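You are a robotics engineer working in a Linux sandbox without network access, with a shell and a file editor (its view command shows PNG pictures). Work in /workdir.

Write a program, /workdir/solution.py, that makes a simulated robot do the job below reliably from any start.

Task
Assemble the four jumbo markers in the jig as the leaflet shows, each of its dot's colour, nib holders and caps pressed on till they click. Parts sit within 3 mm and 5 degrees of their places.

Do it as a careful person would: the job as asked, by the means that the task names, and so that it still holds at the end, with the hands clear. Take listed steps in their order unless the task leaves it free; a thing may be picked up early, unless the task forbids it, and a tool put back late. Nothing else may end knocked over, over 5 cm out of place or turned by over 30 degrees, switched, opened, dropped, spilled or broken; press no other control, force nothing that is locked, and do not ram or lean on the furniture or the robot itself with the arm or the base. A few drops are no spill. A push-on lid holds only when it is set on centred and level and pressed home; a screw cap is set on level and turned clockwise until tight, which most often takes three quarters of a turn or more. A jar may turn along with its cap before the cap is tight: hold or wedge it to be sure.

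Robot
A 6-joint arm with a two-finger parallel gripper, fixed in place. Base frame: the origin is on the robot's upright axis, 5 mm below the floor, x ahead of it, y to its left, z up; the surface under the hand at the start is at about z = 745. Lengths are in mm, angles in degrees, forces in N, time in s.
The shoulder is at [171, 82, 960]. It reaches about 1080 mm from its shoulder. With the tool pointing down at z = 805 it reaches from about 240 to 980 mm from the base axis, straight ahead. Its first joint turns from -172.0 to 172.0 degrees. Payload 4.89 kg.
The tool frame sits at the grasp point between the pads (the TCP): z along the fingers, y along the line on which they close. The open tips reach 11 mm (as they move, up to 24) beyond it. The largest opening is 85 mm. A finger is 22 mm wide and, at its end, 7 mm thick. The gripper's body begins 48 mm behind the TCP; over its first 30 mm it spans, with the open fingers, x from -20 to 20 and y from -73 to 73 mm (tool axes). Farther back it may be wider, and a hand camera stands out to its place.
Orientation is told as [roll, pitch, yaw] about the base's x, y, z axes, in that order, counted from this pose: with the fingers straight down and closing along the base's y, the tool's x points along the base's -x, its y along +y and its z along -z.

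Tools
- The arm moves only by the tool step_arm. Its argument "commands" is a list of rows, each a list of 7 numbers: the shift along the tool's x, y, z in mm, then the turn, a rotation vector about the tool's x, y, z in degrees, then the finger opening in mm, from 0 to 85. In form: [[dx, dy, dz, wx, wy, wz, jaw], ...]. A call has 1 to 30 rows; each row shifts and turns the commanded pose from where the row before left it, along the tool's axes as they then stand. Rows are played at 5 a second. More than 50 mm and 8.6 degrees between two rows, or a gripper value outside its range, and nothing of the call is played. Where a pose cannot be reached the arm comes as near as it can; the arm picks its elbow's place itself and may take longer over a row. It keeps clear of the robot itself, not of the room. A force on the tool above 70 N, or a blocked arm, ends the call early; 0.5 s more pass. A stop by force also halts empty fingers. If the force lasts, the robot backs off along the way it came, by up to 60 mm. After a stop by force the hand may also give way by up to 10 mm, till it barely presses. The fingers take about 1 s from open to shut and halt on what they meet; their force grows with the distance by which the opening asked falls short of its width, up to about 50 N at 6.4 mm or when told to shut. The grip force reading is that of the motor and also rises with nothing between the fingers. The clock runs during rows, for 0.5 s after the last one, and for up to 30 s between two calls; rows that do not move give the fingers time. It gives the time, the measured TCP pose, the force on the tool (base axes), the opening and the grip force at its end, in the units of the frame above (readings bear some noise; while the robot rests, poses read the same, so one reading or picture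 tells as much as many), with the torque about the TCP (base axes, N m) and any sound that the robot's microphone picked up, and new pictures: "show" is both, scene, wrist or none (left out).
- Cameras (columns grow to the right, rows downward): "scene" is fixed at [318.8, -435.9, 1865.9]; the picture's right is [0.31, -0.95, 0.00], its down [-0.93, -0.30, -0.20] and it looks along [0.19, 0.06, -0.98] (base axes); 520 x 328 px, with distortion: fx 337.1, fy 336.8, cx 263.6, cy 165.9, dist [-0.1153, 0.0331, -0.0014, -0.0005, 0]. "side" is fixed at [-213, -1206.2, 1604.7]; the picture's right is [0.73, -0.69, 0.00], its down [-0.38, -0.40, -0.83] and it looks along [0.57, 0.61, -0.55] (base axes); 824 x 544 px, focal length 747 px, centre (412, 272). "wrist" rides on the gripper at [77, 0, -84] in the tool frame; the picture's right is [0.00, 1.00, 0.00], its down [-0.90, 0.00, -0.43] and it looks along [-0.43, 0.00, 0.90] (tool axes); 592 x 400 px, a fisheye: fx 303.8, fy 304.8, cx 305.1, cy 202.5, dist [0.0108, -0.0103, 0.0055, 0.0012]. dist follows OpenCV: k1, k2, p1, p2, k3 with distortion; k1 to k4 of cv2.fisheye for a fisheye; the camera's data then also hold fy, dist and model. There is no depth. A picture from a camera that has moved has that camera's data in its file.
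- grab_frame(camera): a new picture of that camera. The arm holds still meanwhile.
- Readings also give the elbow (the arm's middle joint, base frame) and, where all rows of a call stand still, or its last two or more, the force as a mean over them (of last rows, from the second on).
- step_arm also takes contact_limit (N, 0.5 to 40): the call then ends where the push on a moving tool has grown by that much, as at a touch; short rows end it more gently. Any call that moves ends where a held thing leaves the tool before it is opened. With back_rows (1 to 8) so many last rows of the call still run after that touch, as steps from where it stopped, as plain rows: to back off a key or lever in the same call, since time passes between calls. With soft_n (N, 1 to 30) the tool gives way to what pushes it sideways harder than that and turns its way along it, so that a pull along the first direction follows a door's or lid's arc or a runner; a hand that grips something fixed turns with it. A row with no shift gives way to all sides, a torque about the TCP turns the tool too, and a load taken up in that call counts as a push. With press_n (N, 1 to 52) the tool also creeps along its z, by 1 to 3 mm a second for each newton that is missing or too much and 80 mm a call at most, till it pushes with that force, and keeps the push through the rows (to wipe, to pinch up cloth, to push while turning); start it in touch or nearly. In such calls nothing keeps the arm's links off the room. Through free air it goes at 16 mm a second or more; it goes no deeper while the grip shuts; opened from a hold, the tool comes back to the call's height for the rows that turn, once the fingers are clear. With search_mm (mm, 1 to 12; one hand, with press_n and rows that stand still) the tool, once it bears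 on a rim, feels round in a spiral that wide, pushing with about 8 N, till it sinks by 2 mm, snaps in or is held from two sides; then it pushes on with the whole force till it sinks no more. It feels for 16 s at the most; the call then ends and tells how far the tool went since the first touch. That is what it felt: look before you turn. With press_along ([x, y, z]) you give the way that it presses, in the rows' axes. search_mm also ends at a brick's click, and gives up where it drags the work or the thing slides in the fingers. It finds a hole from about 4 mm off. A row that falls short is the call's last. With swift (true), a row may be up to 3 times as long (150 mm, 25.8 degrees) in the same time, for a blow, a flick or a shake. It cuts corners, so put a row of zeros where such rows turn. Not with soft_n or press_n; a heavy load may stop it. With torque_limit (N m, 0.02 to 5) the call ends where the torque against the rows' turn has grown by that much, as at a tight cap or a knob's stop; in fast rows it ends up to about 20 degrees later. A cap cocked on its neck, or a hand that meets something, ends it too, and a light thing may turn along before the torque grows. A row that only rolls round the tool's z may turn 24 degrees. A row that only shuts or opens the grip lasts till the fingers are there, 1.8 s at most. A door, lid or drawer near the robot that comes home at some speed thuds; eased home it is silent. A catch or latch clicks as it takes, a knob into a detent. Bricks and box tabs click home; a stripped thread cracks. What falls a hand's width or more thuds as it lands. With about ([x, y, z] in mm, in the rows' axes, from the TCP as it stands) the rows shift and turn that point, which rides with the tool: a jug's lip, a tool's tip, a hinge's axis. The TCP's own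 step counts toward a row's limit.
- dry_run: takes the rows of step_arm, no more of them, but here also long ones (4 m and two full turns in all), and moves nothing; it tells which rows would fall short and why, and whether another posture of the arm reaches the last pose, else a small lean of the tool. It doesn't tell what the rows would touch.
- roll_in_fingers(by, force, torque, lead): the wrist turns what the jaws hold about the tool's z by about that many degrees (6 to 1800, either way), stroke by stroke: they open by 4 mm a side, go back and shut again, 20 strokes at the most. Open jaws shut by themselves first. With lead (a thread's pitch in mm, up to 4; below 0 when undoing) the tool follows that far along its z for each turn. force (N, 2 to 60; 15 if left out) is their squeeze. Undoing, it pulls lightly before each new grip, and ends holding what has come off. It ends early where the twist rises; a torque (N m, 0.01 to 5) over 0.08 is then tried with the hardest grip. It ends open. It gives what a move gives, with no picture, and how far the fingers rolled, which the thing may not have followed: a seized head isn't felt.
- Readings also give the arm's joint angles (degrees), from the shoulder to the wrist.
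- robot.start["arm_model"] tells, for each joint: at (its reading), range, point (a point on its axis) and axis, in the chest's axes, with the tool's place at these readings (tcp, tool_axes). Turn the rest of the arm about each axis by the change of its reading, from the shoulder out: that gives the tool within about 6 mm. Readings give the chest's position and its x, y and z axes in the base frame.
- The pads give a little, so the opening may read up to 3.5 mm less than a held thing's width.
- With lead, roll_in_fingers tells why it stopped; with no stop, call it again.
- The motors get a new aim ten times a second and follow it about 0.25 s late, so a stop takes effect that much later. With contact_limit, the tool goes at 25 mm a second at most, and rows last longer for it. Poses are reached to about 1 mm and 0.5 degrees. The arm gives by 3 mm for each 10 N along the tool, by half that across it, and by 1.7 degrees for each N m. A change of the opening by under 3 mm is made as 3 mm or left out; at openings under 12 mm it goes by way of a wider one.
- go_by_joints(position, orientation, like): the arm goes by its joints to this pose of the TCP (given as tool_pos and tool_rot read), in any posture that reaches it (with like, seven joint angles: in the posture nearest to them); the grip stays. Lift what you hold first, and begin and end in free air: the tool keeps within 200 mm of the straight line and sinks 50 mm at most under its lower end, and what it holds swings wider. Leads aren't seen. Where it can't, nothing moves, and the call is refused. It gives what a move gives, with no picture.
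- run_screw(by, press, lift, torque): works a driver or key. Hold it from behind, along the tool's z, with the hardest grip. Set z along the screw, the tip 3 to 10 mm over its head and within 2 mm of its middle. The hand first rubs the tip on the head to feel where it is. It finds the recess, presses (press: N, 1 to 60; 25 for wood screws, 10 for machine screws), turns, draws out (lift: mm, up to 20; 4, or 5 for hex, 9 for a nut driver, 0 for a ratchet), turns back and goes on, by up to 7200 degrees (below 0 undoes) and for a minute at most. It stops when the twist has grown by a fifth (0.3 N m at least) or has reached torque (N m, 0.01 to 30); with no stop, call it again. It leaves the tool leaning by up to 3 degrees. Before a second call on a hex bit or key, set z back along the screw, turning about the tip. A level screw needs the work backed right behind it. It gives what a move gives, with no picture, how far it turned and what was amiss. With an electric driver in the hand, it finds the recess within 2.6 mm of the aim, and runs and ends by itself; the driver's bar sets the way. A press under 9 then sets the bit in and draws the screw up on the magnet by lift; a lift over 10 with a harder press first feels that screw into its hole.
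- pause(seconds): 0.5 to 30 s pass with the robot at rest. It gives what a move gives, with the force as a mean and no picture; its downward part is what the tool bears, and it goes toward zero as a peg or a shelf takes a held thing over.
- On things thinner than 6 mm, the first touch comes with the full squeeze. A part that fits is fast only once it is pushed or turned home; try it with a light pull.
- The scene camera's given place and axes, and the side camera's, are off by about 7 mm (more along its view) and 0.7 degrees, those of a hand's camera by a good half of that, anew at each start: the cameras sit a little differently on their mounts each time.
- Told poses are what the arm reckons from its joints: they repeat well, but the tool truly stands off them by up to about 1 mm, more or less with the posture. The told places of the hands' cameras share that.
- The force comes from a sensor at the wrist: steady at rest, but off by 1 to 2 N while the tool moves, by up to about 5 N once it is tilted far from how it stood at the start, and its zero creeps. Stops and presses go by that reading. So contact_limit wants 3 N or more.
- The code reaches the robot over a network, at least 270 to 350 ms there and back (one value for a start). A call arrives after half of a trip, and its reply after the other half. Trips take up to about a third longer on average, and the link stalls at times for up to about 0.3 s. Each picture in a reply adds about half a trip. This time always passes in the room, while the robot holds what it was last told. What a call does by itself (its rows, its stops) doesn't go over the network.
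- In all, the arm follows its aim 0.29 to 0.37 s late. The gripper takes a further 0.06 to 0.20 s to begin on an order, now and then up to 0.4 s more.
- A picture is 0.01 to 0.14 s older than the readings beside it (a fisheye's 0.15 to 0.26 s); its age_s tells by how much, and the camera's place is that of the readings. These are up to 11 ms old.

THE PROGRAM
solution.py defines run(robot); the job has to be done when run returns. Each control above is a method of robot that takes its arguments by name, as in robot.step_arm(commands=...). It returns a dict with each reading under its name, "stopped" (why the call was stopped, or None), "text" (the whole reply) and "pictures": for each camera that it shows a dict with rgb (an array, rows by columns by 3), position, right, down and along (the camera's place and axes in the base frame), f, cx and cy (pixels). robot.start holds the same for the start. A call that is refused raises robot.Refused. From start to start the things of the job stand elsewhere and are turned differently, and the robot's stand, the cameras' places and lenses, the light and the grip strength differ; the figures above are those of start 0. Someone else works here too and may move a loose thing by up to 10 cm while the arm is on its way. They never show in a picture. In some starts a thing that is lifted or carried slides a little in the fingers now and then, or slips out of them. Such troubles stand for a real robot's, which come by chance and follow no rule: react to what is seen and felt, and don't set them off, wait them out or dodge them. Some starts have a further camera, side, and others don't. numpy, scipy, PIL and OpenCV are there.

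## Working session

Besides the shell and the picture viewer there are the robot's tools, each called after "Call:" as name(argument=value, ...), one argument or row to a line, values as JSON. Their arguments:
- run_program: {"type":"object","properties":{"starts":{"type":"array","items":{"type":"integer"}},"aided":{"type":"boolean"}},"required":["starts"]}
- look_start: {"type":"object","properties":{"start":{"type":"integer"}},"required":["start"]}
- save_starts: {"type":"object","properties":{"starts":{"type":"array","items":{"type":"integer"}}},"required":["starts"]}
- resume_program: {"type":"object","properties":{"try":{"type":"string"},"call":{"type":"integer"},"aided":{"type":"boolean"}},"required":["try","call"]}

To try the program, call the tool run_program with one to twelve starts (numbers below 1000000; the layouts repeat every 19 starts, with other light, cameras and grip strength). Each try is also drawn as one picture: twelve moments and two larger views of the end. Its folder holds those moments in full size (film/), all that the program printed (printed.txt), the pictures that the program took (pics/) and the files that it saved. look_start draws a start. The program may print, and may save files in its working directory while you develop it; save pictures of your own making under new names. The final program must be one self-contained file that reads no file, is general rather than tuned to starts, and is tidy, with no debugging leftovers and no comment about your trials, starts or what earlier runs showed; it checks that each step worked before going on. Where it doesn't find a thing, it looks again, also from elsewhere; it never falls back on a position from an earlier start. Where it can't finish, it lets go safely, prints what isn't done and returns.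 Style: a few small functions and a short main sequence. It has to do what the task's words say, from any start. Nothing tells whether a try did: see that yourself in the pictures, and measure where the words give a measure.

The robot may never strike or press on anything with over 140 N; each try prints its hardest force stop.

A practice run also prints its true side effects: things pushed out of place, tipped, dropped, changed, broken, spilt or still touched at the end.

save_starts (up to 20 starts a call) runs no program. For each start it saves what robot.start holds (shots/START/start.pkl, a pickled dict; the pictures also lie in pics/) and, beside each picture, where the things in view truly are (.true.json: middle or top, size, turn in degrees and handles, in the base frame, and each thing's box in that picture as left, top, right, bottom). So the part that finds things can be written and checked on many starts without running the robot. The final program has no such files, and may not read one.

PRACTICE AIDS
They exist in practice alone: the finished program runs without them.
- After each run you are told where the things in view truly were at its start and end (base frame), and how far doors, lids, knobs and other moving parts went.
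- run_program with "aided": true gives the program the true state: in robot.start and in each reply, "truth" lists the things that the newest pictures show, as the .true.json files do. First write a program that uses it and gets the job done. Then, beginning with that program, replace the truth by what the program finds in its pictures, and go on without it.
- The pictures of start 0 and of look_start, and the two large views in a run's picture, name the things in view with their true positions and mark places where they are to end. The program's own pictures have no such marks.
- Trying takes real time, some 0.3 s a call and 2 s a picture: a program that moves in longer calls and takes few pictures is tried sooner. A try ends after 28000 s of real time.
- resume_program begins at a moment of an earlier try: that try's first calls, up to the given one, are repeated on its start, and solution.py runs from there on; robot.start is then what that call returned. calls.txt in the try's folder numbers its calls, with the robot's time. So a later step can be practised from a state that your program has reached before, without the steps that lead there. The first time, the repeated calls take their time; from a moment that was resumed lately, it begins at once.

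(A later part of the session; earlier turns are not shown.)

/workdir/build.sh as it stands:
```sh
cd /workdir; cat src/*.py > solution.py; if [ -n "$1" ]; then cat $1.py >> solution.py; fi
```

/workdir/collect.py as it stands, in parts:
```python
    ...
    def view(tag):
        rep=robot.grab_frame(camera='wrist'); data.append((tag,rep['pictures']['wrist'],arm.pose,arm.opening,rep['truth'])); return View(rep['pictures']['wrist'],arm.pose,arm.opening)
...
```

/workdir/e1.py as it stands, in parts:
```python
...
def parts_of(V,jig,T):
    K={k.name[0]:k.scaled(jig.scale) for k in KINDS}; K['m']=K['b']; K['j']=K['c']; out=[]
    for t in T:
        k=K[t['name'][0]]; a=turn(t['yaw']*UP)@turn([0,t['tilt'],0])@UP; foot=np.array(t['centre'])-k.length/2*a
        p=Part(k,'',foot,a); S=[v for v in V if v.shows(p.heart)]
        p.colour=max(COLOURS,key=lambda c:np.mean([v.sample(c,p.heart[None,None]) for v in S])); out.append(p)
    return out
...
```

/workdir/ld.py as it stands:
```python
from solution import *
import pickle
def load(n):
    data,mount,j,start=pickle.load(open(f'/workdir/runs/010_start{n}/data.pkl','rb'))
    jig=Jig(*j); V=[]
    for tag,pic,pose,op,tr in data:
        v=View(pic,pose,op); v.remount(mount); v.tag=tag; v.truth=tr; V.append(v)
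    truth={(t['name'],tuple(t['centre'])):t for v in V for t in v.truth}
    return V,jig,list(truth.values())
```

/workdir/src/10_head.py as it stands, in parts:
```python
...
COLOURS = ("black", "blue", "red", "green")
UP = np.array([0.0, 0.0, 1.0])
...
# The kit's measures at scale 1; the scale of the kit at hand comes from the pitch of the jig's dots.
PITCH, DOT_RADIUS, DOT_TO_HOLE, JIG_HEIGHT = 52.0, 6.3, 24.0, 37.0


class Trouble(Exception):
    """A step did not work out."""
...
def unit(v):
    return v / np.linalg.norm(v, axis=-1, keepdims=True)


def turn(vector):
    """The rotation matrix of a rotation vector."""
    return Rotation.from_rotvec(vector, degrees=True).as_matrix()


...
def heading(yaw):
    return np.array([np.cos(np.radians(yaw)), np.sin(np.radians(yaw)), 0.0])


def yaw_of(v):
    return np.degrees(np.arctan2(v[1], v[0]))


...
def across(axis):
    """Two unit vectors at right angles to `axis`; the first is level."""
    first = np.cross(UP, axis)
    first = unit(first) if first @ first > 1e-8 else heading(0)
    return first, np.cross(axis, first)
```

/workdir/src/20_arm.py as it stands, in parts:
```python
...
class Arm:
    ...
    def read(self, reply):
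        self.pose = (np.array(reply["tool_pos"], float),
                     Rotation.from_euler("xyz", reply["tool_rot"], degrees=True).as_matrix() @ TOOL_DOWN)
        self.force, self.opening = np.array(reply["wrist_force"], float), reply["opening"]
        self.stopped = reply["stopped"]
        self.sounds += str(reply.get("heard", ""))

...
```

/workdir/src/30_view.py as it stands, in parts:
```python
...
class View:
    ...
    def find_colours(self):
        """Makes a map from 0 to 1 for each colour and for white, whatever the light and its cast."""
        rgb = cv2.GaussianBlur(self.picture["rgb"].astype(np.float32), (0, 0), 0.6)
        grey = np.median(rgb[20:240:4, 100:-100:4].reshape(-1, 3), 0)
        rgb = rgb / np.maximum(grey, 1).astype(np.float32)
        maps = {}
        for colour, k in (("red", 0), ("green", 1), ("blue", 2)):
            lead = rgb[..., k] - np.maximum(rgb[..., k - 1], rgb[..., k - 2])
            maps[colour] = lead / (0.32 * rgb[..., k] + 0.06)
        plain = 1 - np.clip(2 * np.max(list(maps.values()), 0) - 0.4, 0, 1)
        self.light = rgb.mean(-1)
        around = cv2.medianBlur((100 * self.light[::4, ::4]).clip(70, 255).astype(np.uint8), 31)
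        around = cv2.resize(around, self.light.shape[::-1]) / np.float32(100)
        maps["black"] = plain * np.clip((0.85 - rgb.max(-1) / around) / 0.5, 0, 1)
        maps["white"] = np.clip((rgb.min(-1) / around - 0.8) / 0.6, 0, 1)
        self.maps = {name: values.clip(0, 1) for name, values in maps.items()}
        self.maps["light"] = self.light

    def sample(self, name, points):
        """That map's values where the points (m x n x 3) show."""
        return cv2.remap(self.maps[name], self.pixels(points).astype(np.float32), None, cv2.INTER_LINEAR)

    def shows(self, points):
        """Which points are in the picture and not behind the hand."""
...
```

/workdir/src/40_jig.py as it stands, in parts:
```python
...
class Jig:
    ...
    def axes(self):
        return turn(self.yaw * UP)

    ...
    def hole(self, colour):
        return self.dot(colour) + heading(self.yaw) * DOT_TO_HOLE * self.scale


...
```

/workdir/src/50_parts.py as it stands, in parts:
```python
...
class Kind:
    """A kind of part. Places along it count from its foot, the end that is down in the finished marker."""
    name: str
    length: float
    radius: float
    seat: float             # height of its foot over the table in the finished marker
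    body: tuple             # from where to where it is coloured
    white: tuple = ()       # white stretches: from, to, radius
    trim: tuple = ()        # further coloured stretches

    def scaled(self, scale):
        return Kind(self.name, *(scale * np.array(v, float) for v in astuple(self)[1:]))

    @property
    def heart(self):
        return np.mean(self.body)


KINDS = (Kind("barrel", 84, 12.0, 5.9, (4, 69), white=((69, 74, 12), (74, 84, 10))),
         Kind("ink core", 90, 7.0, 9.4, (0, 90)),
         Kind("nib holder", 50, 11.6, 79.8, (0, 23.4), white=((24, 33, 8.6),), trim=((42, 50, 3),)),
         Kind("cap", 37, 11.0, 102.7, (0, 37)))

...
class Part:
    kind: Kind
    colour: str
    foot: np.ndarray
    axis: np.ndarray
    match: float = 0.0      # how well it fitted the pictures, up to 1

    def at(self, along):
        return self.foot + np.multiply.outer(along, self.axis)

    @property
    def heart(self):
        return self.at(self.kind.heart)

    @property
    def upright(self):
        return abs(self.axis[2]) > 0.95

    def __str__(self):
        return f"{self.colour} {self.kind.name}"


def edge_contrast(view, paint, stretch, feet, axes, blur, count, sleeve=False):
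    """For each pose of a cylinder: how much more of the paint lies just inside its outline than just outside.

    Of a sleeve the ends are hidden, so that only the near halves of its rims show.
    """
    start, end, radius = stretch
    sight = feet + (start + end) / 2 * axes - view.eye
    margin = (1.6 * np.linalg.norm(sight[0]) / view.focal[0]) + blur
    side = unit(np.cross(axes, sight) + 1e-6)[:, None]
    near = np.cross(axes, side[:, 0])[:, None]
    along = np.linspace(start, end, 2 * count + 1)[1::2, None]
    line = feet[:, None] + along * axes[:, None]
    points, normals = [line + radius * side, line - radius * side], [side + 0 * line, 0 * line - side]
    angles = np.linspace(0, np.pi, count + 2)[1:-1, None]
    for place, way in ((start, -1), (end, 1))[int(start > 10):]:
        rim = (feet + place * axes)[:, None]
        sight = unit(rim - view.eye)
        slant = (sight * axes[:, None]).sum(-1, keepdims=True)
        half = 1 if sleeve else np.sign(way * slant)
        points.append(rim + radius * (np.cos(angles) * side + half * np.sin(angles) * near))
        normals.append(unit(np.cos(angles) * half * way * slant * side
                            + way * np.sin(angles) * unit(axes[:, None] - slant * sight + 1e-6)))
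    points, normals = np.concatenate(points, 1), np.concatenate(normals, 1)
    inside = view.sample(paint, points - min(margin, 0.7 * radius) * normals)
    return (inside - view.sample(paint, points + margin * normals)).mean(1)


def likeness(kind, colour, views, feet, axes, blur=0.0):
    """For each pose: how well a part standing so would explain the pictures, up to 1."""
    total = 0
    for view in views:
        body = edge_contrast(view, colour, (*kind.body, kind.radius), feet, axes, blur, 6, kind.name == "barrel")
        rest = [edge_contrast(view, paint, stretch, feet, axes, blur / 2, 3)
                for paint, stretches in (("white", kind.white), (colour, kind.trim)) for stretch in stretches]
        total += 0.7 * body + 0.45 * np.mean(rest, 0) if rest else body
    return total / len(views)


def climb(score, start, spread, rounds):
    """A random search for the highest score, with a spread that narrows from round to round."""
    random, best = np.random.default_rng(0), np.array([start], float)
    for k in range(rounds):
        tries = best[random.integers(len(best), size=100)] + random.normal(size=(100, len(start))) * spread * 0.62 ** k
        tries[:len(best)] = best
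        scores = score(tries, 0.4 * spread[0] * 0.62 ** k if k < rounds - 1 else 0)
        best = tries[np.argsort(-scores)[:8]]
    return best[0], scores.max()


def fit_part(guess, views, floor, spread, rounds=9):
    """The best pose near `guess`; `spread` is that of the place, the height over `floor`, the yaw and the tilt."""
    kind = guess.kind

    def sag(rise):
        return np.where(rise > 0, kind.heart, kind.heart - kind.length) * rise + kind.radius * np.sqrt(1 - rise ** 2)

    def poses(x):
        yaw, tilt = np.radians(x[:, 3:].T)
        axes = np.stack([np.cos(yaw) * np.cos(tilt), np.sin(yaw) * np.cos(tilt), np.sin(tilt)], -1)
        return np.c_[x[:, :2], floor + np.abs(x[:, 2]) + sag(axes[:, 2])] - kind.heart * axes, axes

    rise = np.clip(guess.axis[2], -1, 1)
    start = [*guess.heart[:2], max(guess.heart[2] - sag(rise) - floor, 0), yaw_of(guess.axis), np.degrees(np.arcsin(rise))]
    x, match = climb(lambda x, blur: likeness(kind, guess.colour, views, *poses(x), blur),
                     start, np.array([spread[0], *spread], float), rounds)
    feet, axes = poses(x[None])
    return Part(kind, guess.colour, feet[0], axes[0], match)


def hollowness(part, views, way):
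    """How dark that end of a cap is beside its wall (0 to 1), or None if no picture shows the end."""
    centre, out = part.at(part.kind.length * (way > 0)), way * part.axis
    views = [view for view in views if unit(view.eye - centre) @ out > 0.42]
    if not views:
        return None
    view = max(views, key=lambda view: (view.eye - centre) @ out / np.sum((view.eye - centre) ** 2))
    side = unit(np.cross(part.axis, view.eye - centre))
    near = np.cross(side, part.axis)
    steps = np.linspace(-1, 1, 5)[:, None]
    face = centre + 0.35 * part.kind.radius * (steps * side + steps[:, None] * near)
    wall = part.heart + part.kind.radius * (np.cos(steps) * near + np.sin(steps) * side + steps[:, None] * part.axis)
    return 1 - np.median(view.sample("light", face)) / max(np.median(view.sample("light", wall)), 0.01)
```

View /workdir/v/a.png

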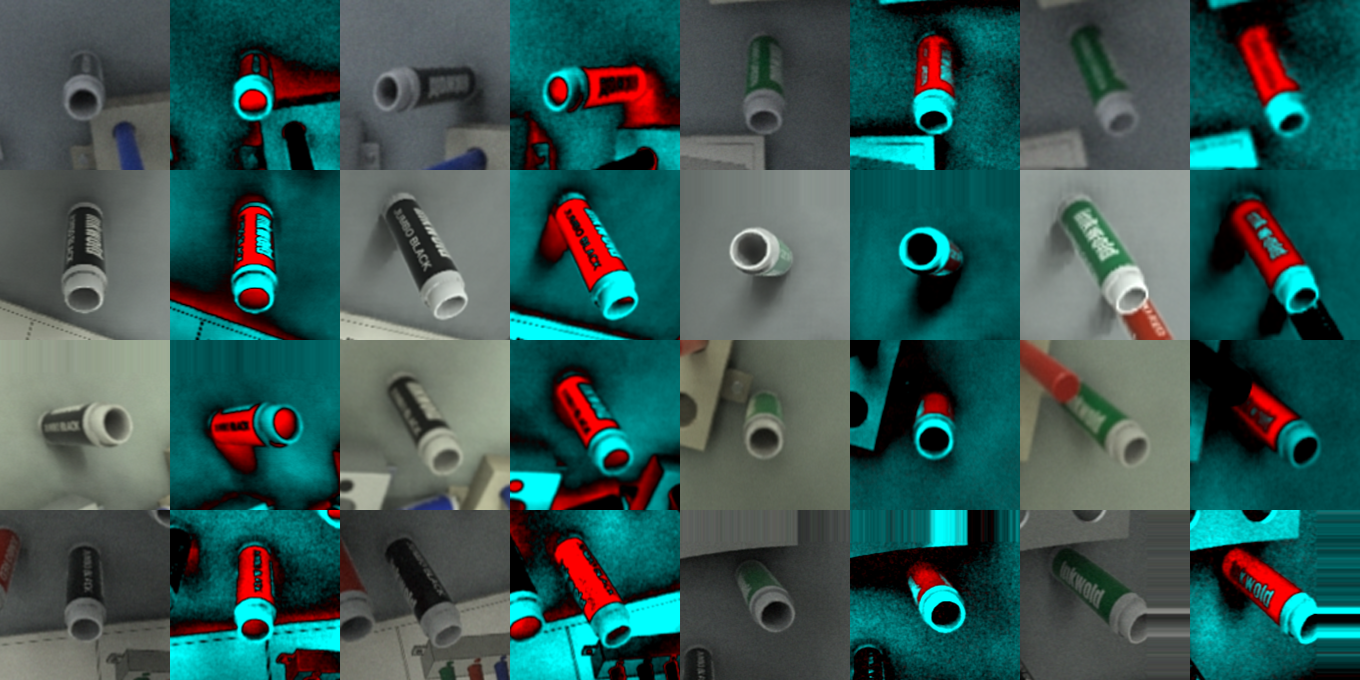

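```bash
cd /workdir && python - <<'E'
s=open('src/30_view.py').read()
a=s.index('        plain = 1'); b=s.index('    def sample')
s=s[:a]+'''        plain = 1 - np.clip(2 * np.max(list(maps.values()), 0) - 0.4, 0, 1)
        self.light = rgb.mean(-1)
        around = cv2.medianBlur((100 * self.light[::4, ::4]).clip(70, 255).astype(np.uint8), 31)
        around = cv2.resize(around, self.light.shape[::-1]) / np.float32(100)
        maps["black"] = plain * -np.log(rgb.max(-1) / around + 0.08) / 0.8
        maps["white"] = np.log(rgb.min(-1) / around + 0.08) / 0.5 + 0.3
        self.maps = {name: values.clip(0, 1.5) for name, values in maps.items()}
        self.maps["light"] = self.light

'''+s[b:]
s=s.replace("Makes a map from 0 to 1 for each colour and for white, whatever the light and its cast.","Maps how strong each colour and white are (about 1 on a part), whatever the light and its cast.")
open('src/30_view.py','w').write(s)
s=open('src/50_parts.py').read()
s=s.replace("return (inside - view.sample(paint, points + margin * normals)).mean(1)","return (inside - view.sample(paint, points + margin * normals)).clip(-0.5, 1).mean(1)")
s=s.replace("if unit(view.eye - centre) @ out > 0.42]","if unit(view.eye - centre) @ out > 0.42]")
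open('src/50_parts.py','w').write(s)
E
cat > src/60_scene.py <<'E'


# ---------------------------------------------------------------- what stands on the table

@dataclass
class Block:
    """An obstacle that is solid down to the table: a rectangle with rounded corners, and a top."""
    middle: np.ndarray
    yaw: float
    half: tuple
    top: float
    rounding: float = 0.0
    slope: float = 0.0      # of the top along the yaw

    def distance(self, points):
        (cos, sin, _), x, y = heading(self.yaw), points[..., 0] - self.middle[0], points[..., 1] - self.middle[1]
        x, y = cos * x + sin * y, cos * y - sin * x
        beside = corner_distance(np.abs(x) - self.half[0] + self.rounding, np.abs(y) - self.half[1] + self.rounding)
        above = (points[..., 2] - self.top - self.slope * x) / np.hypot(1, self.slope)
        return corner_distance(beside - self.rounding, above)


def corner_distance(a, b):
    return np.hypot(np.maximum(a, 0), np.maximum(b, 0)) + np.minimum(np.maximum(a, b), 0)


def block_of(part):
    kind, rise = part.kind, part.axis[2]
    level = np.sqrt(max(1 - rise ** 2, 0))
    middle, yaw = part.at(kind.length / 2), yaw_of(part.axis)
    half = (kind.length / 2 * level + kind.radius * abs(rise), kind.radius)
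    if abs(rise) > 0.7:
        return Block(middle, yaw, half, middle[2] + kind.length / 2 * abs(rise) + kind.radius * level, kind.radius)
    return Block(middle, yaw, half, middle[2] + kind.radius / level, 3.0, rise / level)


def find_leaflet(views, jig):
    """The leaflet as an obstacle. Its lower edge is the strongest long step from dark to bright behind the jig."""
    def step_map(yaw):
        grid = np.stack(np.meshgrid(np.arange(110, 400, 3.0), np.arange(-600, 600, 3.0), jig.table - jig.middle[2]), -1)
        points = jig.middle + grid[:, :, 0] @ turn(yaw * UP).T
        layers = np.ma.array([view.sample("light", points) for view in views],
                             mask=[~view.shows(points) for view in views])
        light = np.log(np.ma.median(layers, 0) + 0.05)
        step = (light[:, 3:] - light[:, :-3]).filled(0).clip(-0.1, 0.5)
        step = cv2.blur(step, (1, int(LEAFLET_WIDTH / 3)), borderType=cv2.BORDER_CONSTANT)
        row, column = np.unravel_index(step.argmax(), step.shape)
        return step.max(), yaw, points[row, column + 1]

    yaw = max(step_map(jig.yaw + d) for d in np.arange(-18, 19, 3.0))[1]
    _, yaw, edge = max(step_map(yaw + d) for d in np.arange(-2, 2.1, 1.0))
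    depth, slope = LEAFLET_HEIGHT * np.tan(np.radians(LEAFLET_LEAN)), 1 / np.tan(np.radians(LEAFLET_LEAN))
    half_width = LEAFLET_WIDTH / 2 + 30
    return [Block(edge + heading(yaw) * (depth / 2 - 3), yaw, (depth / 2, half_width),
                  jig.table + LEAFLET_HEIGHT / 2, slope=slope),
            Block(edge + heading(yaw) * (depth + 77), yaw, (80, half_width), jig.table + LEAFLET_HEIGHT)]


class Scene:
    """What is known of the table: the fixed things, the loose parts and the parts in the jig."""

    def __init__(self, jig):
        self.jig, self.table, self.loose, self.built = jig, jig.table, {}, {}
        self.kinds = [kind.scaled(jig.scale) for kind in KINDS]
        self.fixed = self.plate(jig.middle, JIG_EDGES, JIG_HEIGHT)
        self.fixed.append(Block(jig.middle + heading(jig.yaw) * (WALL_DISTANCE + 500), jig.yaw, (500, 3000), 3000))

    def plate(self, middle, edges, height, spare=0.0):
        """A holder for four parts with a lug at each end; `edges` count from `middle`."""
        scale, yaw = self.jig.scale, self.jig.yaw
        middle = middle + heading(yaw) * scale * np.mean(edges)
        half_length = scale * PLATE_LENGTH / 2 + spare
        return [Block(middle, yaw, (scale * np.ptp(edges) / 2, half_length), self.table + scale * height),
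                Block(middle, yaw, (11.0, half_length + 22), self.table + 7)]

    def add_rack(self):
        """Places the rack by the ink cores that stand in it."""
        places = np.array([part.foot for part in self.loose.values()
                           if part.kind.name == "ink core" and part.upright]).reshape(-1, 3) @ self.jig.axes
        if len(places) < 2:
            raise Trouble("the rack of ink cores wasn't found")
        middle = self.jig.axes @ [np.median(places[:, 0]), (places[:, 1].min() + places[:, 1].max()) / 2, 0]
        spare = max(3 * PITCH * self.jig.scale - np.ptp(places[:, 1]), 0) / 2
        self.fixed += self.plate(middle, RACK_EDGES, RACK_HEIGHT, spare)

    def blocks(self, without=None):
        return self.fixed + [block_of(part) for part in (*self.loose.values(), *self.built.values())
                             if part is not without]

    def distance(self, points, without=None, blocks=None):
        """From each point to the nearest thing; exact up to 100 mm."""
        flat = points.reshape(-1, 3)
        low, high = flat.min(0), flat.max(0)
        nearest = points[..., 2] - self.table
        for block in self.blocks(without) if blocks is None else blocks:
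            if np.linalg.norm((block.middle - block.middle.clip(low, high))[:2]) < np.hypot(*block.half) + 100:
                nearest = np.minimum(nearest, block.distance(points))
        return nearest

    def in_sight(self, eyes, part):
        """From which places nothing fixed or built hides the part."""
        side = across(part.axis)[0] * 0.8 * part.kind.radius
        spots = np.array([part.at(part.kind.body[1] * share) + k * side for share in (0.35, 0.9) for k in (-1, 1)])
        sights = spots + unit(eyes[:, None] - spots) * np.arange(8, 160, 8.0)[:, None, None, None]
        blocks = self.fixed + [block_of(other) for other in self.built.values()
                               if np.linalg.norm((other.foot - part.foot)[:2]) > 15]
        return self.distance(sights, blocks=blocks).min((0, 2)) > 0

    def views_of(self, part, views, most=5):
        """The pictures that show the part best."""
        ends = part.at(np.array([0, part.kind.length]))
        clear = self.in_sight(np.array([view.eye for view in views]), part)
        views = [view for view, free in zip(views, clear) if free and view.shows(ends).all()]
        return sorted(views, key=lambda view: -np.linalg.norm(np.cross(view.eye - part.heart, part.axis))
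                      / np.sum((view.eye - part.heart) ** 2))[:most]

    def spots(self, views, middle, reach):
        """For each colour, the places round `middle` where most pictures agree on that colour."""
        grid = np.stack(np.meshgrid(*(np.arange(-r, r, 4.0) for r in reach), 0), -1)[:, :, 0] @ self.jig.axes.T
        votes = {colour: 0 for colour in COLOURS}
        for height in (13, 45):
            points = grid + [*middle[:2], self.table + height]
            shown = np.array([view.shows(points) / np.linalg.norm(points - view.eye, axis=-1) for view in views])
            shown *= self.distance(points, blocks=self.fixed + list(map(block_of, self.built.values()))) > 3
            for colour in COLOURS:
                vote = (shown * [view.sample(colour, points).clip(0, 1) for view in views]).sum(0) / (shown.sum(0) + 1e-3)
                votes[colour] = np.maximum(votes[colour], cv2.GaussianBlur(vote, (0, 0), 1.2))
        for colour, vote in votes.items():
            peaks = (vote == cv2.dilate(vote, np.ones((9, 9)))) & (vote > 0.25)
            yield colour, points[peaks][np.argsort(-vote[peaks])[:12]]

    def candidates(self, kind, colour, spot, views):
        """The part of that kind that fits best at the spot, for each way in which it may rest."""
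        floor = self.table
        rests = [(heading(0), (6, 0, 180, 0)), (UP, (5, 0, 0, 0)), (-UP, (5, 0, 0, 0))]
        if kind.name == "ink core":
            rests[1:] = [(UP, (5, 4, 0, 0))]
        if kind.name == "barrel":
            rests.append((unit(heading(0) + 0.4 * UP), (10, 4, 180, 25)))
        for axis, spread in rests:
            guess = Part(kind, colour, spot - kind.heart * axis, axis)
            guess.foot[2] = floor - kind.length * min(axis[2], 0)
            shown = self.views_of(replace(guess, foot=guess.foot + UP * kind.radius * (1 - abs(axis[2]))), views)
            if shown:
                part = fit_part(guess, shown, floor, spread, rounds=4)
                if part.match > 0.15:
                    yield fit_part(part, shown, floor, np.minimum(spread, [2, 2, 8, 8]), rounds=6)

    def detect(self, views, wanted, middle, reach):
        """Finds those of the wanted (kind, colour) that lie round `middle`, and notes them as loose."""
        found = [part for colour, spots in self.spots(views, middle, reach) if any(c == colour for _, c in wanted)
                 for spot in spots for kind in self.kinds for part in self.candidates(kind, colour, spot, views)]
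        return found
E
python - <<'E'
s=open('/workdir/src/10_head.py').read()
s=s.replace('''24.0, 37.0
''','''24.0, 37.0
PLATE_LENGTH, JIG_EDGES, RACK_EDGES, RACK_HEIGHT = 219.0, (-11.0, 48.0), (-18.0, 72.0), 22.0
LEAFLET_WIDTH, LEAFLET_HEIGHT, LEAFLET_LEAN, WALL_DISTANCE = 410.0, 290.0, 25.0, 440.0
''')
open('/workdir/src/10_head.py','w').write(s)
E
./build.sh; cat > e2.py <<'E'
from e1 import *
for n in map(int,sys.argv[1:]):
    V,jig,T=load(n); P=parts_of(V,jig,T); V=[v for v in V if v.tag!='near']
    sc=Scene(jig); t0=time.time(); L=find_leaflet(V,jig); sc.fixed+=L
    print(n,'leaflet',((L[0].middle-jig.middle)@jig.axes).round()-[L[0].half[0],0,0],L[0].yaw-jig.yaw,time.time()-t0)
    F=sc.detect(V,[(k,c) for k in sc.kinds for c in COLOURS],jig.middle,(400,650)); print(time.time()-t0)
    F.sort(key=lambda f:-f.match); used=set()
    for p in P:
        near=[f for f in F if f.colour==p.colour and np.linalg.norm((f.heart-p.heart)[:2])<28]; used|=set(map(id,near))
        print('%-17s'%p,' '.join('%s%+.1f:%.2f'%(f.kind.name[0],f.axis[2],f.match) for f in near[:5]), '' if near and near[0].kind.name==p.kind.name else '<<<<')
    print('false',[(str(f),round(float(f.match),2),((f.heart-jig.middle)@jig.axes).round().astype(int).tolist()) for f in F if id(f) not in used][:5])
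E
python e2.py 19 11 15 33
```

```text
19 leaflet [216.38538957  27.         -38.        ] -2.9999999999999996 2.601330518722534
15.229027509689331
black barrel      b+1.0:0.44 b+1.0:0.44 b+1.0:0.43 c+1.0:0.38 c-1.0:0.38 
black ink core    i+1.0:0.46 n-1.0:0.25 c+1.0:0.20 c-1.0:0.20 b-1.0:0.20 
blue barrel       c+1.0:0.58 c-1.0:0.58 b+1.0:0.56 b+1.0:0.54 c+0.0:0.43 <<<<
blue ink core     i+1.0:0.66 n-1.0:0.27 c+1.0:0.24 c-1.0:0.24 b-0.5:0.23 
red barrel        c+1.0:0.62 c-1.0:0.62 b+1.0:0.52 b+1.0:0.52 n-1.0:0.47 <<<<
red ink core      i+1.0:0.67 c+1.0:0.34 c-1.0:0.34 n-1.0:0.31 b+0.0:0.29 
green barrel      b+1.0:0.39 b+1.0:0.39 c+1.0:0.34 c-1.0:0.34 n-1.0:0.31 
green ink core    i+1.0:0.51 b-1.0:0.17 b+0.2:0.16 n-1.0:0.15 
black nib holder  n+0.0:0.64 c+0.0:0.43 n+1.0:0.38 c+1.0:0.37 c-1.0:0.37 
black cap         c+0.0:0.68 n+0.0:0.37 c+1.0:0.33 c-1.0:0.33 n+1.0:0.31 
blue nib holder   n+0.0:0.89 c+0.0:0.52 n+1.0:0.47 c+1.0:0.43 c-1.0:0.43 
blue cap          c+0.0:0.94 n+0.0:0.54 c+0.0:0.33 c+1.0:0.33 c-1.0:0.33 
red nib holder    n+0.0:0.90 c+0.0:0.53 n+1.0:0.45 c+1.0:0.42 c-1.0:0.42 
red cap           c+0.0:0.96 n+0.0:0.60 c+1.0:0.46 c-1.0:0.46 n+1.0:0.45 
green nib holder  n+0.0:0.69 c+0.0:0.37 n+1.0:0.37 c+1.0:0.33 c-1.0:0.33 
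green cap         c+0.0:0.82 n+0.0:0.45 c+1.0:0.37 c-1.0:0.37 n+1.0:0.33 
false [('black cap', 0.5, [-412, 84, -26]), ('black nib holder', 0.45, [-414, 84, -26]), ('black cap', 0.37, [-410, 92, -19]), ('black cap', 0.37, [-410, 92, -19]), ('black nib holder', 0.27, [-376, 72, 1])]
11 leaflet [251.38538957 111.         -40.        ] -10.0 2.4018168449401855
14.902508974075317
black barrel      c+1.0:0.45 c-1.0:0.45 b+1.0:0.45 b+1.0:0.44 n+1.0:0.32 <<<<
black ink core    i+1.0:0.45 b-0.9:0.24 b-1.0:0.19 n-1.0:0.16 
blue barrel       b+1.0:0.76 b+1.0:0.74 c+1.0:0.61 c-1.0:0.61 n-1.0:0.50 
blue ink core     i+1.0:0.66 b-0.4:0.31 n-1.0:0.25 c+1.0:0.22 c-1.0:0.22 
red barrel        b+1.0:0.55 b+1.0:0.55 c+1.0:0.52 c-1.0:0.52 c+0.0:0.40 
red ink core      i+1.0:0.67 b-0.8:0.26 b-1.0:0.23 c+1.0:0.23 c-1.0:0.23 
green barrel      b+1.0:0.40 b+1.0:0.40 c+1.0:0.29 c-1.0:0.29 n-1.0:0.24 
green ink core    i+1.0:0.42 b-0.4:0.21 b+0.0:0.19 b-1.0:0.18 n-1.0:0.17 
black nib holder  n+0.0:0.76 c+0.0:0.45 n+1.0:0.40 c+1.0:0.37 c-1.0:0.37 
black cap         c+0.0:0.86 c+1.0:0.43 c-1.0:0.43 n+0.0:0.35 n+1.0:0.32 
blue nib holder   n+0.0:0.90 c+0.0:0.64 n+1.0:0.58 c+1.0:0.51 c-1.0:0.51 
blue cap          c+0.0:0.96 n+0.0:0.52 c+0.0:0.37 b-0.0:0.35 b+0.0:0.34 
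red nib holder    n+0.0:0.98 c+0.0:0.58 n+1.0:0.49 c+1.0:0.48 c-1.0:0.48 
red cap           c+0.0:0.95 c-1.0:0.56 n+0.0:0.55 b+0.4:0.38 c+1.0:0.34 
green nib holder  n+0.0:0.70 c+0.0:0.50 c+1.0:0.37 c-1.0:0.37 n+1.0:0.35 
green cap         c+0.0:0.70 n+0.0:0.38 c+1.0:0.24 c-1.0:0.24 i+0.0:0.24 
false [('black ink core', 0.69, [-371, -67, -32]), ('black cap', 0.52, [-372, -93, -28]), ('black cap', 0.49, [-379, -108, -20]), ('black cap', 0.49, [-379, -108, -20]), ('black nib holder', 0.39, [-375, -104, -27])]
15 leaflet [239.38538957 -93.         -38.        ] 0.0 2.3733348846435547
16.65160059928894
black barrel      c+1.0:0.37 c-1.0:0.37 i+1.0:0.35 b+1.0:0.32 n+1.0:0.28 <<<<
black ink core    i+1.0:0.47 n-1.0:0.25 c+1.0:0.17 c-1.0:0.17 b-1.0:0.16 
blue barrel       b+0.5:0.56 c+0.0:0.40 b-0.3:0.37 b+0.0:0.30 c+1.0:0.27 
blue ink core     i+1.0:0.67 n-1.0:0.25 c+1.0:0.23 c-1.0:0.23 b-1.0:0.21 
red barrel        b+1.0:0.55 c+1.0:0.53 c-1.0:0.53 b+1.0:0.51 n-1.0:0.46 
red ink core      i+1.0:0.68 c+1.0:0.31 c-1.0:0.31 n-1.0:0.29 c+0.0:0.21 
green barrel      c+1.0:0.27 c-1.0:0.27 b+1.0:0.25 b+1.0:0.24 c+0.0:0.19 <<<<
green ink core    i+1.0:0.45 b-1.0:0.15 
black nib holder  n+0.0:0.52 c+0.0:0.43 n+1.0:0.37 c+1.0:0.33 c-1.0:0.33 
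black cap         c+0.0:0.69 n+0.0:0.37 n+1.0:0.25 c+1.0:0.22 c-1.0:0.22 
blue nib holder   n+0.0:0.76 c+0.0:0.53 c+0.0:0.51 c+0.0:0.46 n+1.0:0.44 
blue cap          c+0.0:0.98 c+0.0:0.81 n+0.0:0.58 n+0.0:0.48 c+1.0:0.43 
red nib holder    n+0.0:0.86 c+0.0:0.54 n+1.0:0.42 b+0.0:0.37 c+1.0:0.34 
red cap           c+0.0:0.97 n+0.0:0.58 c+1.0:0.40 c-1.0:0.40 n+1.0:0.32 
green nib holder  n+0.0:0.48 c+0.0:0.29 n+1.0:0.24 c+1.0:0.22 c-1.0:0.22 
green cap         c+0.0:0.61 n+0.0:0.35 b+0.2:0.21 c+1.0:0.20 c-1.0:0.20 
false [('black nib holder', 0.52, [-394, 69, -26]), ('black cap', 0.51, [-388, 76, -27]), ('black ink core', 0.45, [-383, 98, -31]), ('black cap', 0.41, [-393, 69, -19]), ('black cap', 0.41, [-393, 69, -19])]
33 leaflet [211.38538957  77.         -37.        ] -2.0 2.4625918865203857
14.6362943649292
black barrel      c+1.0:0.52 c-1.0:0.52 n+1.0:0.45 b+1.0:0.42 b+1.0:0.39 <<<<
black ink core    i+1.0:0.55 n-1.0:0.28 b-1.0:0.25 b-0.1:0.23 b+0.0:0.17 
blue barrel       b+1.0:0.59 b+1.0:0.55 c+1.0:0.53 c-1.0:0.53 n+1.0:0.41 
blue ink core     i+1.0:0.67 n-1.0:0.28 b-0.4:0.26 c+1.0:0.24 c-1.0:0.24 
red barrel        b+1.0:0.66 c+1.0:0.59 c-1.0:0.59 b+1.0:0.59 n+1.0:0.46 
red ink core      i+1.0:0.63 n-1.0:0.31 c+1.0:0.30 c-1.0:0.30 b+0.4:0.27 
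green barrel      b+1.0:0.40 b+1.0:0.37 c+1.0:0.29 c-1.0:0.22 n-1.0:0.22 
green ink core    i+1.0:0.52 b-0.4:0.24 b-1.0:0.21 n-1.0:0.16 b+0.0:0.16 
black nib holder  n+0.0:0.72 c+1.0:0.39 c-1.0:0.39 c+0.0:0.39 n+1.0:0.36 
black cap         c+0.0:0.82 n+0.0:0.46 c+1.0:0.31 c-1.0:0.31 n+1.0:0.28 
blue nib holder   n+0.0:0.89 c+1.0:0.54 c-1.0:0.54 c+0.0:0.50 n+1.0:0.46 
blue cap          c+0.0:0.99 n+0.0:0.56 c+1.0:0.41 c-1.0:0.41 n+1.0:0.37 
red nib holder    n+0.0:0.98 c+0.0:0.53 n+1.0:0.47 c+1.0:0.46 c-1.0:0.46 
red cap           c+0.0:1.00 c+1.0:0.78 c-1.0:0.78 n+0.0:0.63 n+1.0:0.54 
green nib holder  n+0.0:0.75 c+0.0:0.47 n+1.0:0.44 c+1.0:0.38 c-1.0:0.38 
green cap         c+0.0:0.70 c+1.0:0.43 c-1.0:0.43 n+0.0:0.39 n+1.0:0.28 
false [('black cap', 0.53, [-376, 104, -26]), ('black cap', 0.48, [-381, 117, -19]), ('black cap', 0.48, [-381, 117, -19]), ('black barrel', 0.48, [-350, 105, -3]), ('black nib holder', 0.39, [-382, 117, -26])]
```

```bash
cd /workdir && python - <<'E'
s=open('src/50_parts.py').read()
s=s.replace('''    body: tuple             # from where to where it is coloured
''','''    body: tuple             # from where to where it is coloured
    hold: tuple             # from where to where it may be gripped
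''')
s=s.replace('(4, 69), white','(4, 69), (36, 74), white').replace('9.4, (0, 90))','9.4, (0, 90), (74, 90))').replace('(0, 23.4), white','(0, 23.4), (1, 23.4), white').replace('102.7, (0, 37))','102.7, (0, 37), (4, 36))')
s=s.replace('''    match: float = 0.0      # how well it fitted the pictures, up to 1
''','''    sunk: float = 0.0       # how much of it is hidden in a hole
    match: float = 0.0      # how well it fitted the pictures, about 1 at best
''')
s=s.replace('''    def __str__(self):
        return f"{self.colour} {self.kind.name}"''','''    @property
    def name(self):
        return f"{self.colour} {self.kind.name}"''')
a=s.index('def likeness'); b=s.index('def climb')
s=s[:a]+'''def likeness(part, views, feet, axes, blur):
    """For each pose: how well the part would explain the pictures, about 1 at best."""
    kind, total = part.kind, 0
    labelled, stretch = kind.name == "barrel", (max(kind.body[0], part.sunk), kind.body[1], kind.radius)
    for view in views:
        body = edge_contrast(view, part.colour, stretch, feet, axes, blur, 6, sleeve=labelled)
        rest = [edge_contrast(view, paint, other, feet, axes, blur / 2, 3, footless=True)
                for paint, others in (("white", kind.white), (part.colour, kind.trim)) for other in others]
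        total += 0.7 * body + 0.45 * np.mean(rest, 0) if rest else body
    return total / len(views) * (1.4 if labelled else 1.0)


'''+s[b:]
s=s.replace("blur, count, sleeve=False):","blur, count, sleeve=False, footless=False):").replace("[int(start > 10):]","[footless:]")
s=s.replace("likeness(kind, guess.colour, views, *poses(x), blur)","likeness(guess, views, *poses(x), blur)")
s=s.replace("return Part(kind, guess.colour, feet[0], axes[0], match)","return replace(guess, foot=feet[0], axis=axes[0], match=match)")
s=s.replace("if unit(view.eye - centre) @ out > 0.42]","if unit(view.eye - centre) @ out > 0.42]")
open('src/50_parts.py','w').write(s)

s=open('src/60_scene.py').read()
a=s.index('class Scene:')
s=s[:a]+'''def overlap(a, b):
    ends = [part.at(np.linspace(0.15, 0.85, 6) * part.kind.length) for part in (a, b)]
    return np.linalg.norm(ends[0][:, None] - ends[1], axis=-1).min() < 0.75 * (a.kind.radius + b.kind.radius)


class Scene:
    """What is known of the table: the fixed things, the loose parts and the parts in the jig, by name."""

    def __init__(self, jig):
        self.jig, self.table, self.loose, self.built, self.last_seen = jig, jig.table, {}, {}, {}
        self.kinds = [kind.scaled(jig.scale) for kind in KINDS]
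        self.plates = self.plate(jig.middle, JIG_EDGES, JIG_HEIGHT)
        self.tall = [Block(jig.middle + heading(jig.yaw) * (WALL_DISTANCE + 500), jig.yaw, (500, 3000), 3000)]

    def plate(self, middle, edges, height, spare=0.0):
        """A holder for four parts with a lug at each end; `edges` count from `middle`."""
        scale, yaw = self.jig.scale, self.jig.yaw
        middle = middle + heading(yaw) * scale * np.mean(edges)
        half_length = scale * PLATE_LENGTH / 2 + spare
        return [Block(middle, yaw, (scale * np.ptp(edges) / 2, half_length), self.table + scale * height),
                Block(middle, yaw, (11.0, half_length + 22), self.table + 7)]

    def add_rack(self):
        """Places the rack by the ink cores that stand in it."""
        places = [part.foot @ self.jig.axes for part in self.loose.values() if part.sunk]
        if len(places) < 2:
            raise Trouble("the rack of ink cores wasn't found")
        ahead, left, _ = np.transpose(places)
        middle = self.jig.axes @ [np.median(ahead), (left.min() + left.max()) / 2, 0]
        self.plates += self.plate(middle, RACK_EDGES, RACK_HEIGHT, max(3 * PITCH * self.jig.scale - np.ptp(left), 0) / 2)

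    def seated(self, kind, colour):
        """The part as it is to stand in the jig."""
        foot = np.r_[self.jig.hole(colour)[:2], self.table + kind.seat]
        hidden = {"barrel": self.jig.middle[2], "ink core": self.table + self.kinds[0].seat + self.kinds[0].length}
        return Part(kind, colour, foot, UP, sunk=hidden.get(kind.name, foot[2]) - foot[2])

    def missing(self):
        return [(kind, colour) for kind in self.kinds for colour in COLOURS
                if not {f"{colour} {kind.name}"} & {*self.loose, *self.built}]

    def forget(self, part):
        self.last_seen[part.name] = part.heart
        self.loose.pop(part.name, None)

    def blocks(self, without=None):
        """All obstacles but the parts that overlap `without`."""
        return self.plates + self.tall + [block_of(part) for part in (*self.loose.values(), *self.built.values())
                                          if not (without and overlap(part, without))]

    def in_sight(self, eyes, part):
        """From which places nothing hides the part."""
        side = across(part.axis)[0] * 0.8 * part.kind.radius
        along = np.interp([0.35, 0.9], [0, 1], [part.sunk, part.kind.body[1]])
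        spots = np.concatenate([part.at(along) + side, part.at(along) - side])
        sights = spots + unit(eyes[:, None] - spots) * np.arange(8, 100, 8.0)[:, None, None, None]
        apart = [block for block in self.blocks(part) if block.distance(spots).max() > 0]
        return distance_to(apart, sights).min((0, 2)) > 0

    def views_of(self, part, views, most=5):
        """The pictures that show the part best."""
        ends = part.at(np.array([part.sunk, part.kind.length]))
        clear = self.in_sight(np.array([view.eye for view in views]), part)
        views = [view for view, free in zip(views, clear) if free and view.shows(ends).all()]
        return sorted(views, key=lambda view: -np.linalg.norm(np.cross(view.eye - part.heart, part.axis))
                      / np.sum((view.eye - part.heart) ** 2))[:most]

    def floor_under(self, part):
        if part.sunk:
            return self.table + RACK_FLOOR
        return max([self.table] + [plate.top for plate in self.plates[::2]
                                   if plate.distance(np.r_[part.heart[:2], self.table]) < -3])

    def refit(self, part, views):
        """The part's pose by these pictures, as long as it rests as it did; None if they don't show its place."""
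        views = self.views_of(part, views)
        rise = abs(part.axis[2])
        spread = (3, 0, 0, 0) if rise > 0.999 else (3, 0, 10, 0) if rise < 0.001 else (3, 2, 8, 6)
        return fit_part(part, views, self.floor_under(part), spread) if views else None

    def spots(self, views, middle, reach):
        """For each colour, the places round `middle` where most pictures agree on that colour."""
        grid = np.stack(np.meshgrid(*(np.arange(-r, r, 4.0) for r in reach), 0), -1)[:, :, 0] @ self.jig.axes.T
        votes = dict.fromkeys(COLOURS, 0)
        for height in (13, 45):
            points = grid + [*middle[:2], self.table + height]
            shown = np.array([view.shows(points) / np.linalg.norm(points - view.eye, axis=-1) for view in views])
            shown *= (distance_to(self.blocks(), points) > 3) & ((points - self.jig.middle) @ self.jig.axes[:, 0] > -TABLE_FRONT)
            for colour in COLOURS:
                vote = (shown * [view.sample(colour, points).clip(0, 1) for view in views]).sum(0) / (shown.sum(0) + 1e-3)
                votes[colour] = np.maximum(votes[colour], cv2.GaussianBlur(vote, (0, 0), 1.2))
        peaks = {colour: (vote == cv2.dilate(vote, np.ones((9, 9)))) & (vote > 0.25) for colour, vote in votes.items()}
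        return {colour: points[peak][np.argsort(-votes[colour][peak])[:10]] for colour, peak in peaks.items()}

    def candidates(self, kind, colour, spot, views):
        """For each way in which such a part may rest: how likely it is to rest so at the spot, and the best fit."""
        lying, standing, slanted = (6, 0, 180, 0), (5, 0, 0, 0), (10, 4, 180, 25)
        rests = {"barrel": [(1.0, UP, standing), (0.9, heading(0), lying), (0.7, -UP, standing),
                            (0.8, unit(heading(0) + 0.4 * UP), slanted)],
                 "ink core": [(1.1, UP, standing), (0.8, heading(0), lying), (0.7, unit(heading(0) + 0.3 * UP), slanted)]}
        for odds, axis, spread in rests.get(kind.name, [(1.0, heading(0), lying), (0.7, UP, standing), (0.7, -UP, standing)]):
            racked = kind.name == "ink core" and axis[2] == 1
            guess = Part(kind, colour, spot - kind.heart * axis, axis, sunk=racked * (RACK_HEIGHT - RACK_FLOOR))
            floor = self.floor_under(guess)
            guess.foot[2] = floor - kind.length * min(axis[2], 0) + kind.radius * np.sqrt(1 - axis[2] ** 2)
            shown = self.views_of(guess, views)
            if shown and (part := fit_part(guess, shown, floor, spread, rounds=4)).match > 0.2:
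                part = fit_part(part, shown, floor, np.minimum(spread, [2, 2, 8, 8]), rounds=6)
                yield odds * part.match, part

    def detect(self, views, middle, reach):
        """Looks for the missing parts round `middle`. A patch of colour goes to the part that explains it best."""
        spots, missing = self.spots(views, middle, reach), self.missing()
        for colour in {colour for _, colour in missing}:
            found = [candidate for spot in spots[colour] for kind in self.kinds
                     if f"{colour} {kind.name}" not in self.built for candidate in self.candidates(kind, colour, spot, views)]
            taken = [*self.loose.values(), *self.built.values()]
            for odds, part in sorted(found, key=lambda candidate: -candidate[0]):
                if odds > LEAST_MATCH and not any(overlap(part, other) for other in taken):
                    taken.append(part)
                    self.loose.setdefault(part.name, part)
'''
s=s.replace('''def block_of(part):''','''def distance_to(blocks, points):
    """From each point to the nearest block, up to 100 mm."""
    low, high = points.reshape(-1, 3).min(0), points.reshape(-1, 3).max(0)
    nearest = np.full(points.shape[:-1], 100.0)
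    for block in blocks:
        if np.linalg.norm((block.middle - block.middle.clip(low, high))[:2]) < np.hypot(*block.half) + 100:
            nearest = np.minimum(nearest, block.distance(points))
    return nearest


def block_of(part):''')
open('src/60_scene.py','w').write(s)
s=open('src/10_head.py').read()
s=s.replace("RACK_EDGES, RACK_HEIGHT = 219.0, (-11.0, 48.0), (-18.0, 72.0), 22.0","RACK_EDGES, RACK_HEIGHT, RACK_FLOOR = 219.0, (-11.0, 48.0), (-18.0, 72.0), 22.0, 5.0")
s=s.replace("LEAFLET_LEAN, WALL_DISTANCE = 410.0, 290.0, 25.0, 440.0","LEAFLET_LEAN = 410.0, 290.0, 25.0\nTABLE_FRONT, WALL_DISTANCE = 330.0, 440.0      # from the jig's dots\nLEAST_MATCH = 0.3")
open('src/10_head.py','w').write(s)
E
./build.sh; cat > e2.py <<'E'
from e1 import *
for n in map(int,sys.argv[1:]):
    V,jig,T=load(n); P=parts_of(V,jig,T); V=[v for v in V if v.tag!='near']
    sc=Scene(jig); t0=time.time(); L=find_leaflet(V,jig); sc.tall+=L
    sc.detect(V,jig.middle,(400,650)); print(n,time.time()-t0); sc.add_rack(); o=''
    for p in P:
        f=sc.loose.get(p.name); m=p.kind.length/2
        o+='%s %s; '%(p.name,'MISSING' if f is None else '%.2f e%.1f'%(f.match,np.linalg.norm(f.at(m)-p.at(m))))
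    print(o)
E
python e2.py 19 11 15 33
```

```text
19 14.566917419433594
black barrel 0.61 e1.6; black ink core 0.65 e1.2; blue barrel 0.78 e2.1; blue ink core 0.97 e2.2; red barrel 0.73 e1.1; red ink core 0.94 e1.5; green barrel 0.54 e1.4; green ink core 0.71 e1.6; black nib holder 0.64 e0.9; black cap 0.68 e1.2; blue nib holder 0.89 e0.6; blue cap 0.94 e1.5; red nib holder 0.90 e0.9; red cap 0.96 e1.4; green nib holder 0.69 e0.8; green cap 0.82 e1.7; 
11 15.167654037475586
black barrel 0.61 e2.2; black ink core 0.59 e0.5; blue barrel 1.06 e1.3; blue ink core 0.96 e1.0; red barrel 0.76 e1.2; red ink core 0.84 e1.0; green barrel 0.56 e1.6; green ink core 0.63 e0.6; black nib holder 0.76 e0.8; black cap 0.86 e1.5; blue nib holder 0.90 e0.6; blue cap 0.96 e1.2; red nib holder 0.98 e1.0; red cap 0.95 e2.0; green nib holder 0.70 e0.7; green cap 0.70 e2.3; 
15 16.772289037704468
black barrel 0.44 e0.6; black ink core 0.70 e1.1; blue barrel 0.79 e3.7; blue ink core 0.96 e1.0; red barrel 0.77 e0.9; red ink core 0.89 e0.7; green barrel 0.34 e1.4; green ink core 0.69 e0.8; black nib holder 0.52 e1.3; black cap 0.69 e1.0; blue nib holder 0.76 e1.6; blue cap 0.98 e1.2; red nib holder 0.86 e1.5; red cap 0.97 e1.4; green nib holder 0.48 e1.2; green cap 0.61 e0.7; 
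33 13.86560606956482
black barrel 0.55 e0.9; black ink core 0.75 e0.4; blue barrel 0.83 e1.7; blue ink core 0.99 e1.1; red barrel 0.82 e1.1; red ink core 0.93 e0.7; green barrel 0.52 e0.4; green ink core 0.79 e0.7; black nib holder 0.72 e1.6; black cap 0.82 e1.3; blue nib holder 0.89 e1.4; blue cap 0.99 e1.3; red nib holder 0.98 e1.2; red cap 1.00 e1.3; green nib holder 0.75 e1.9; green cap 0.70 e1.8; 
```

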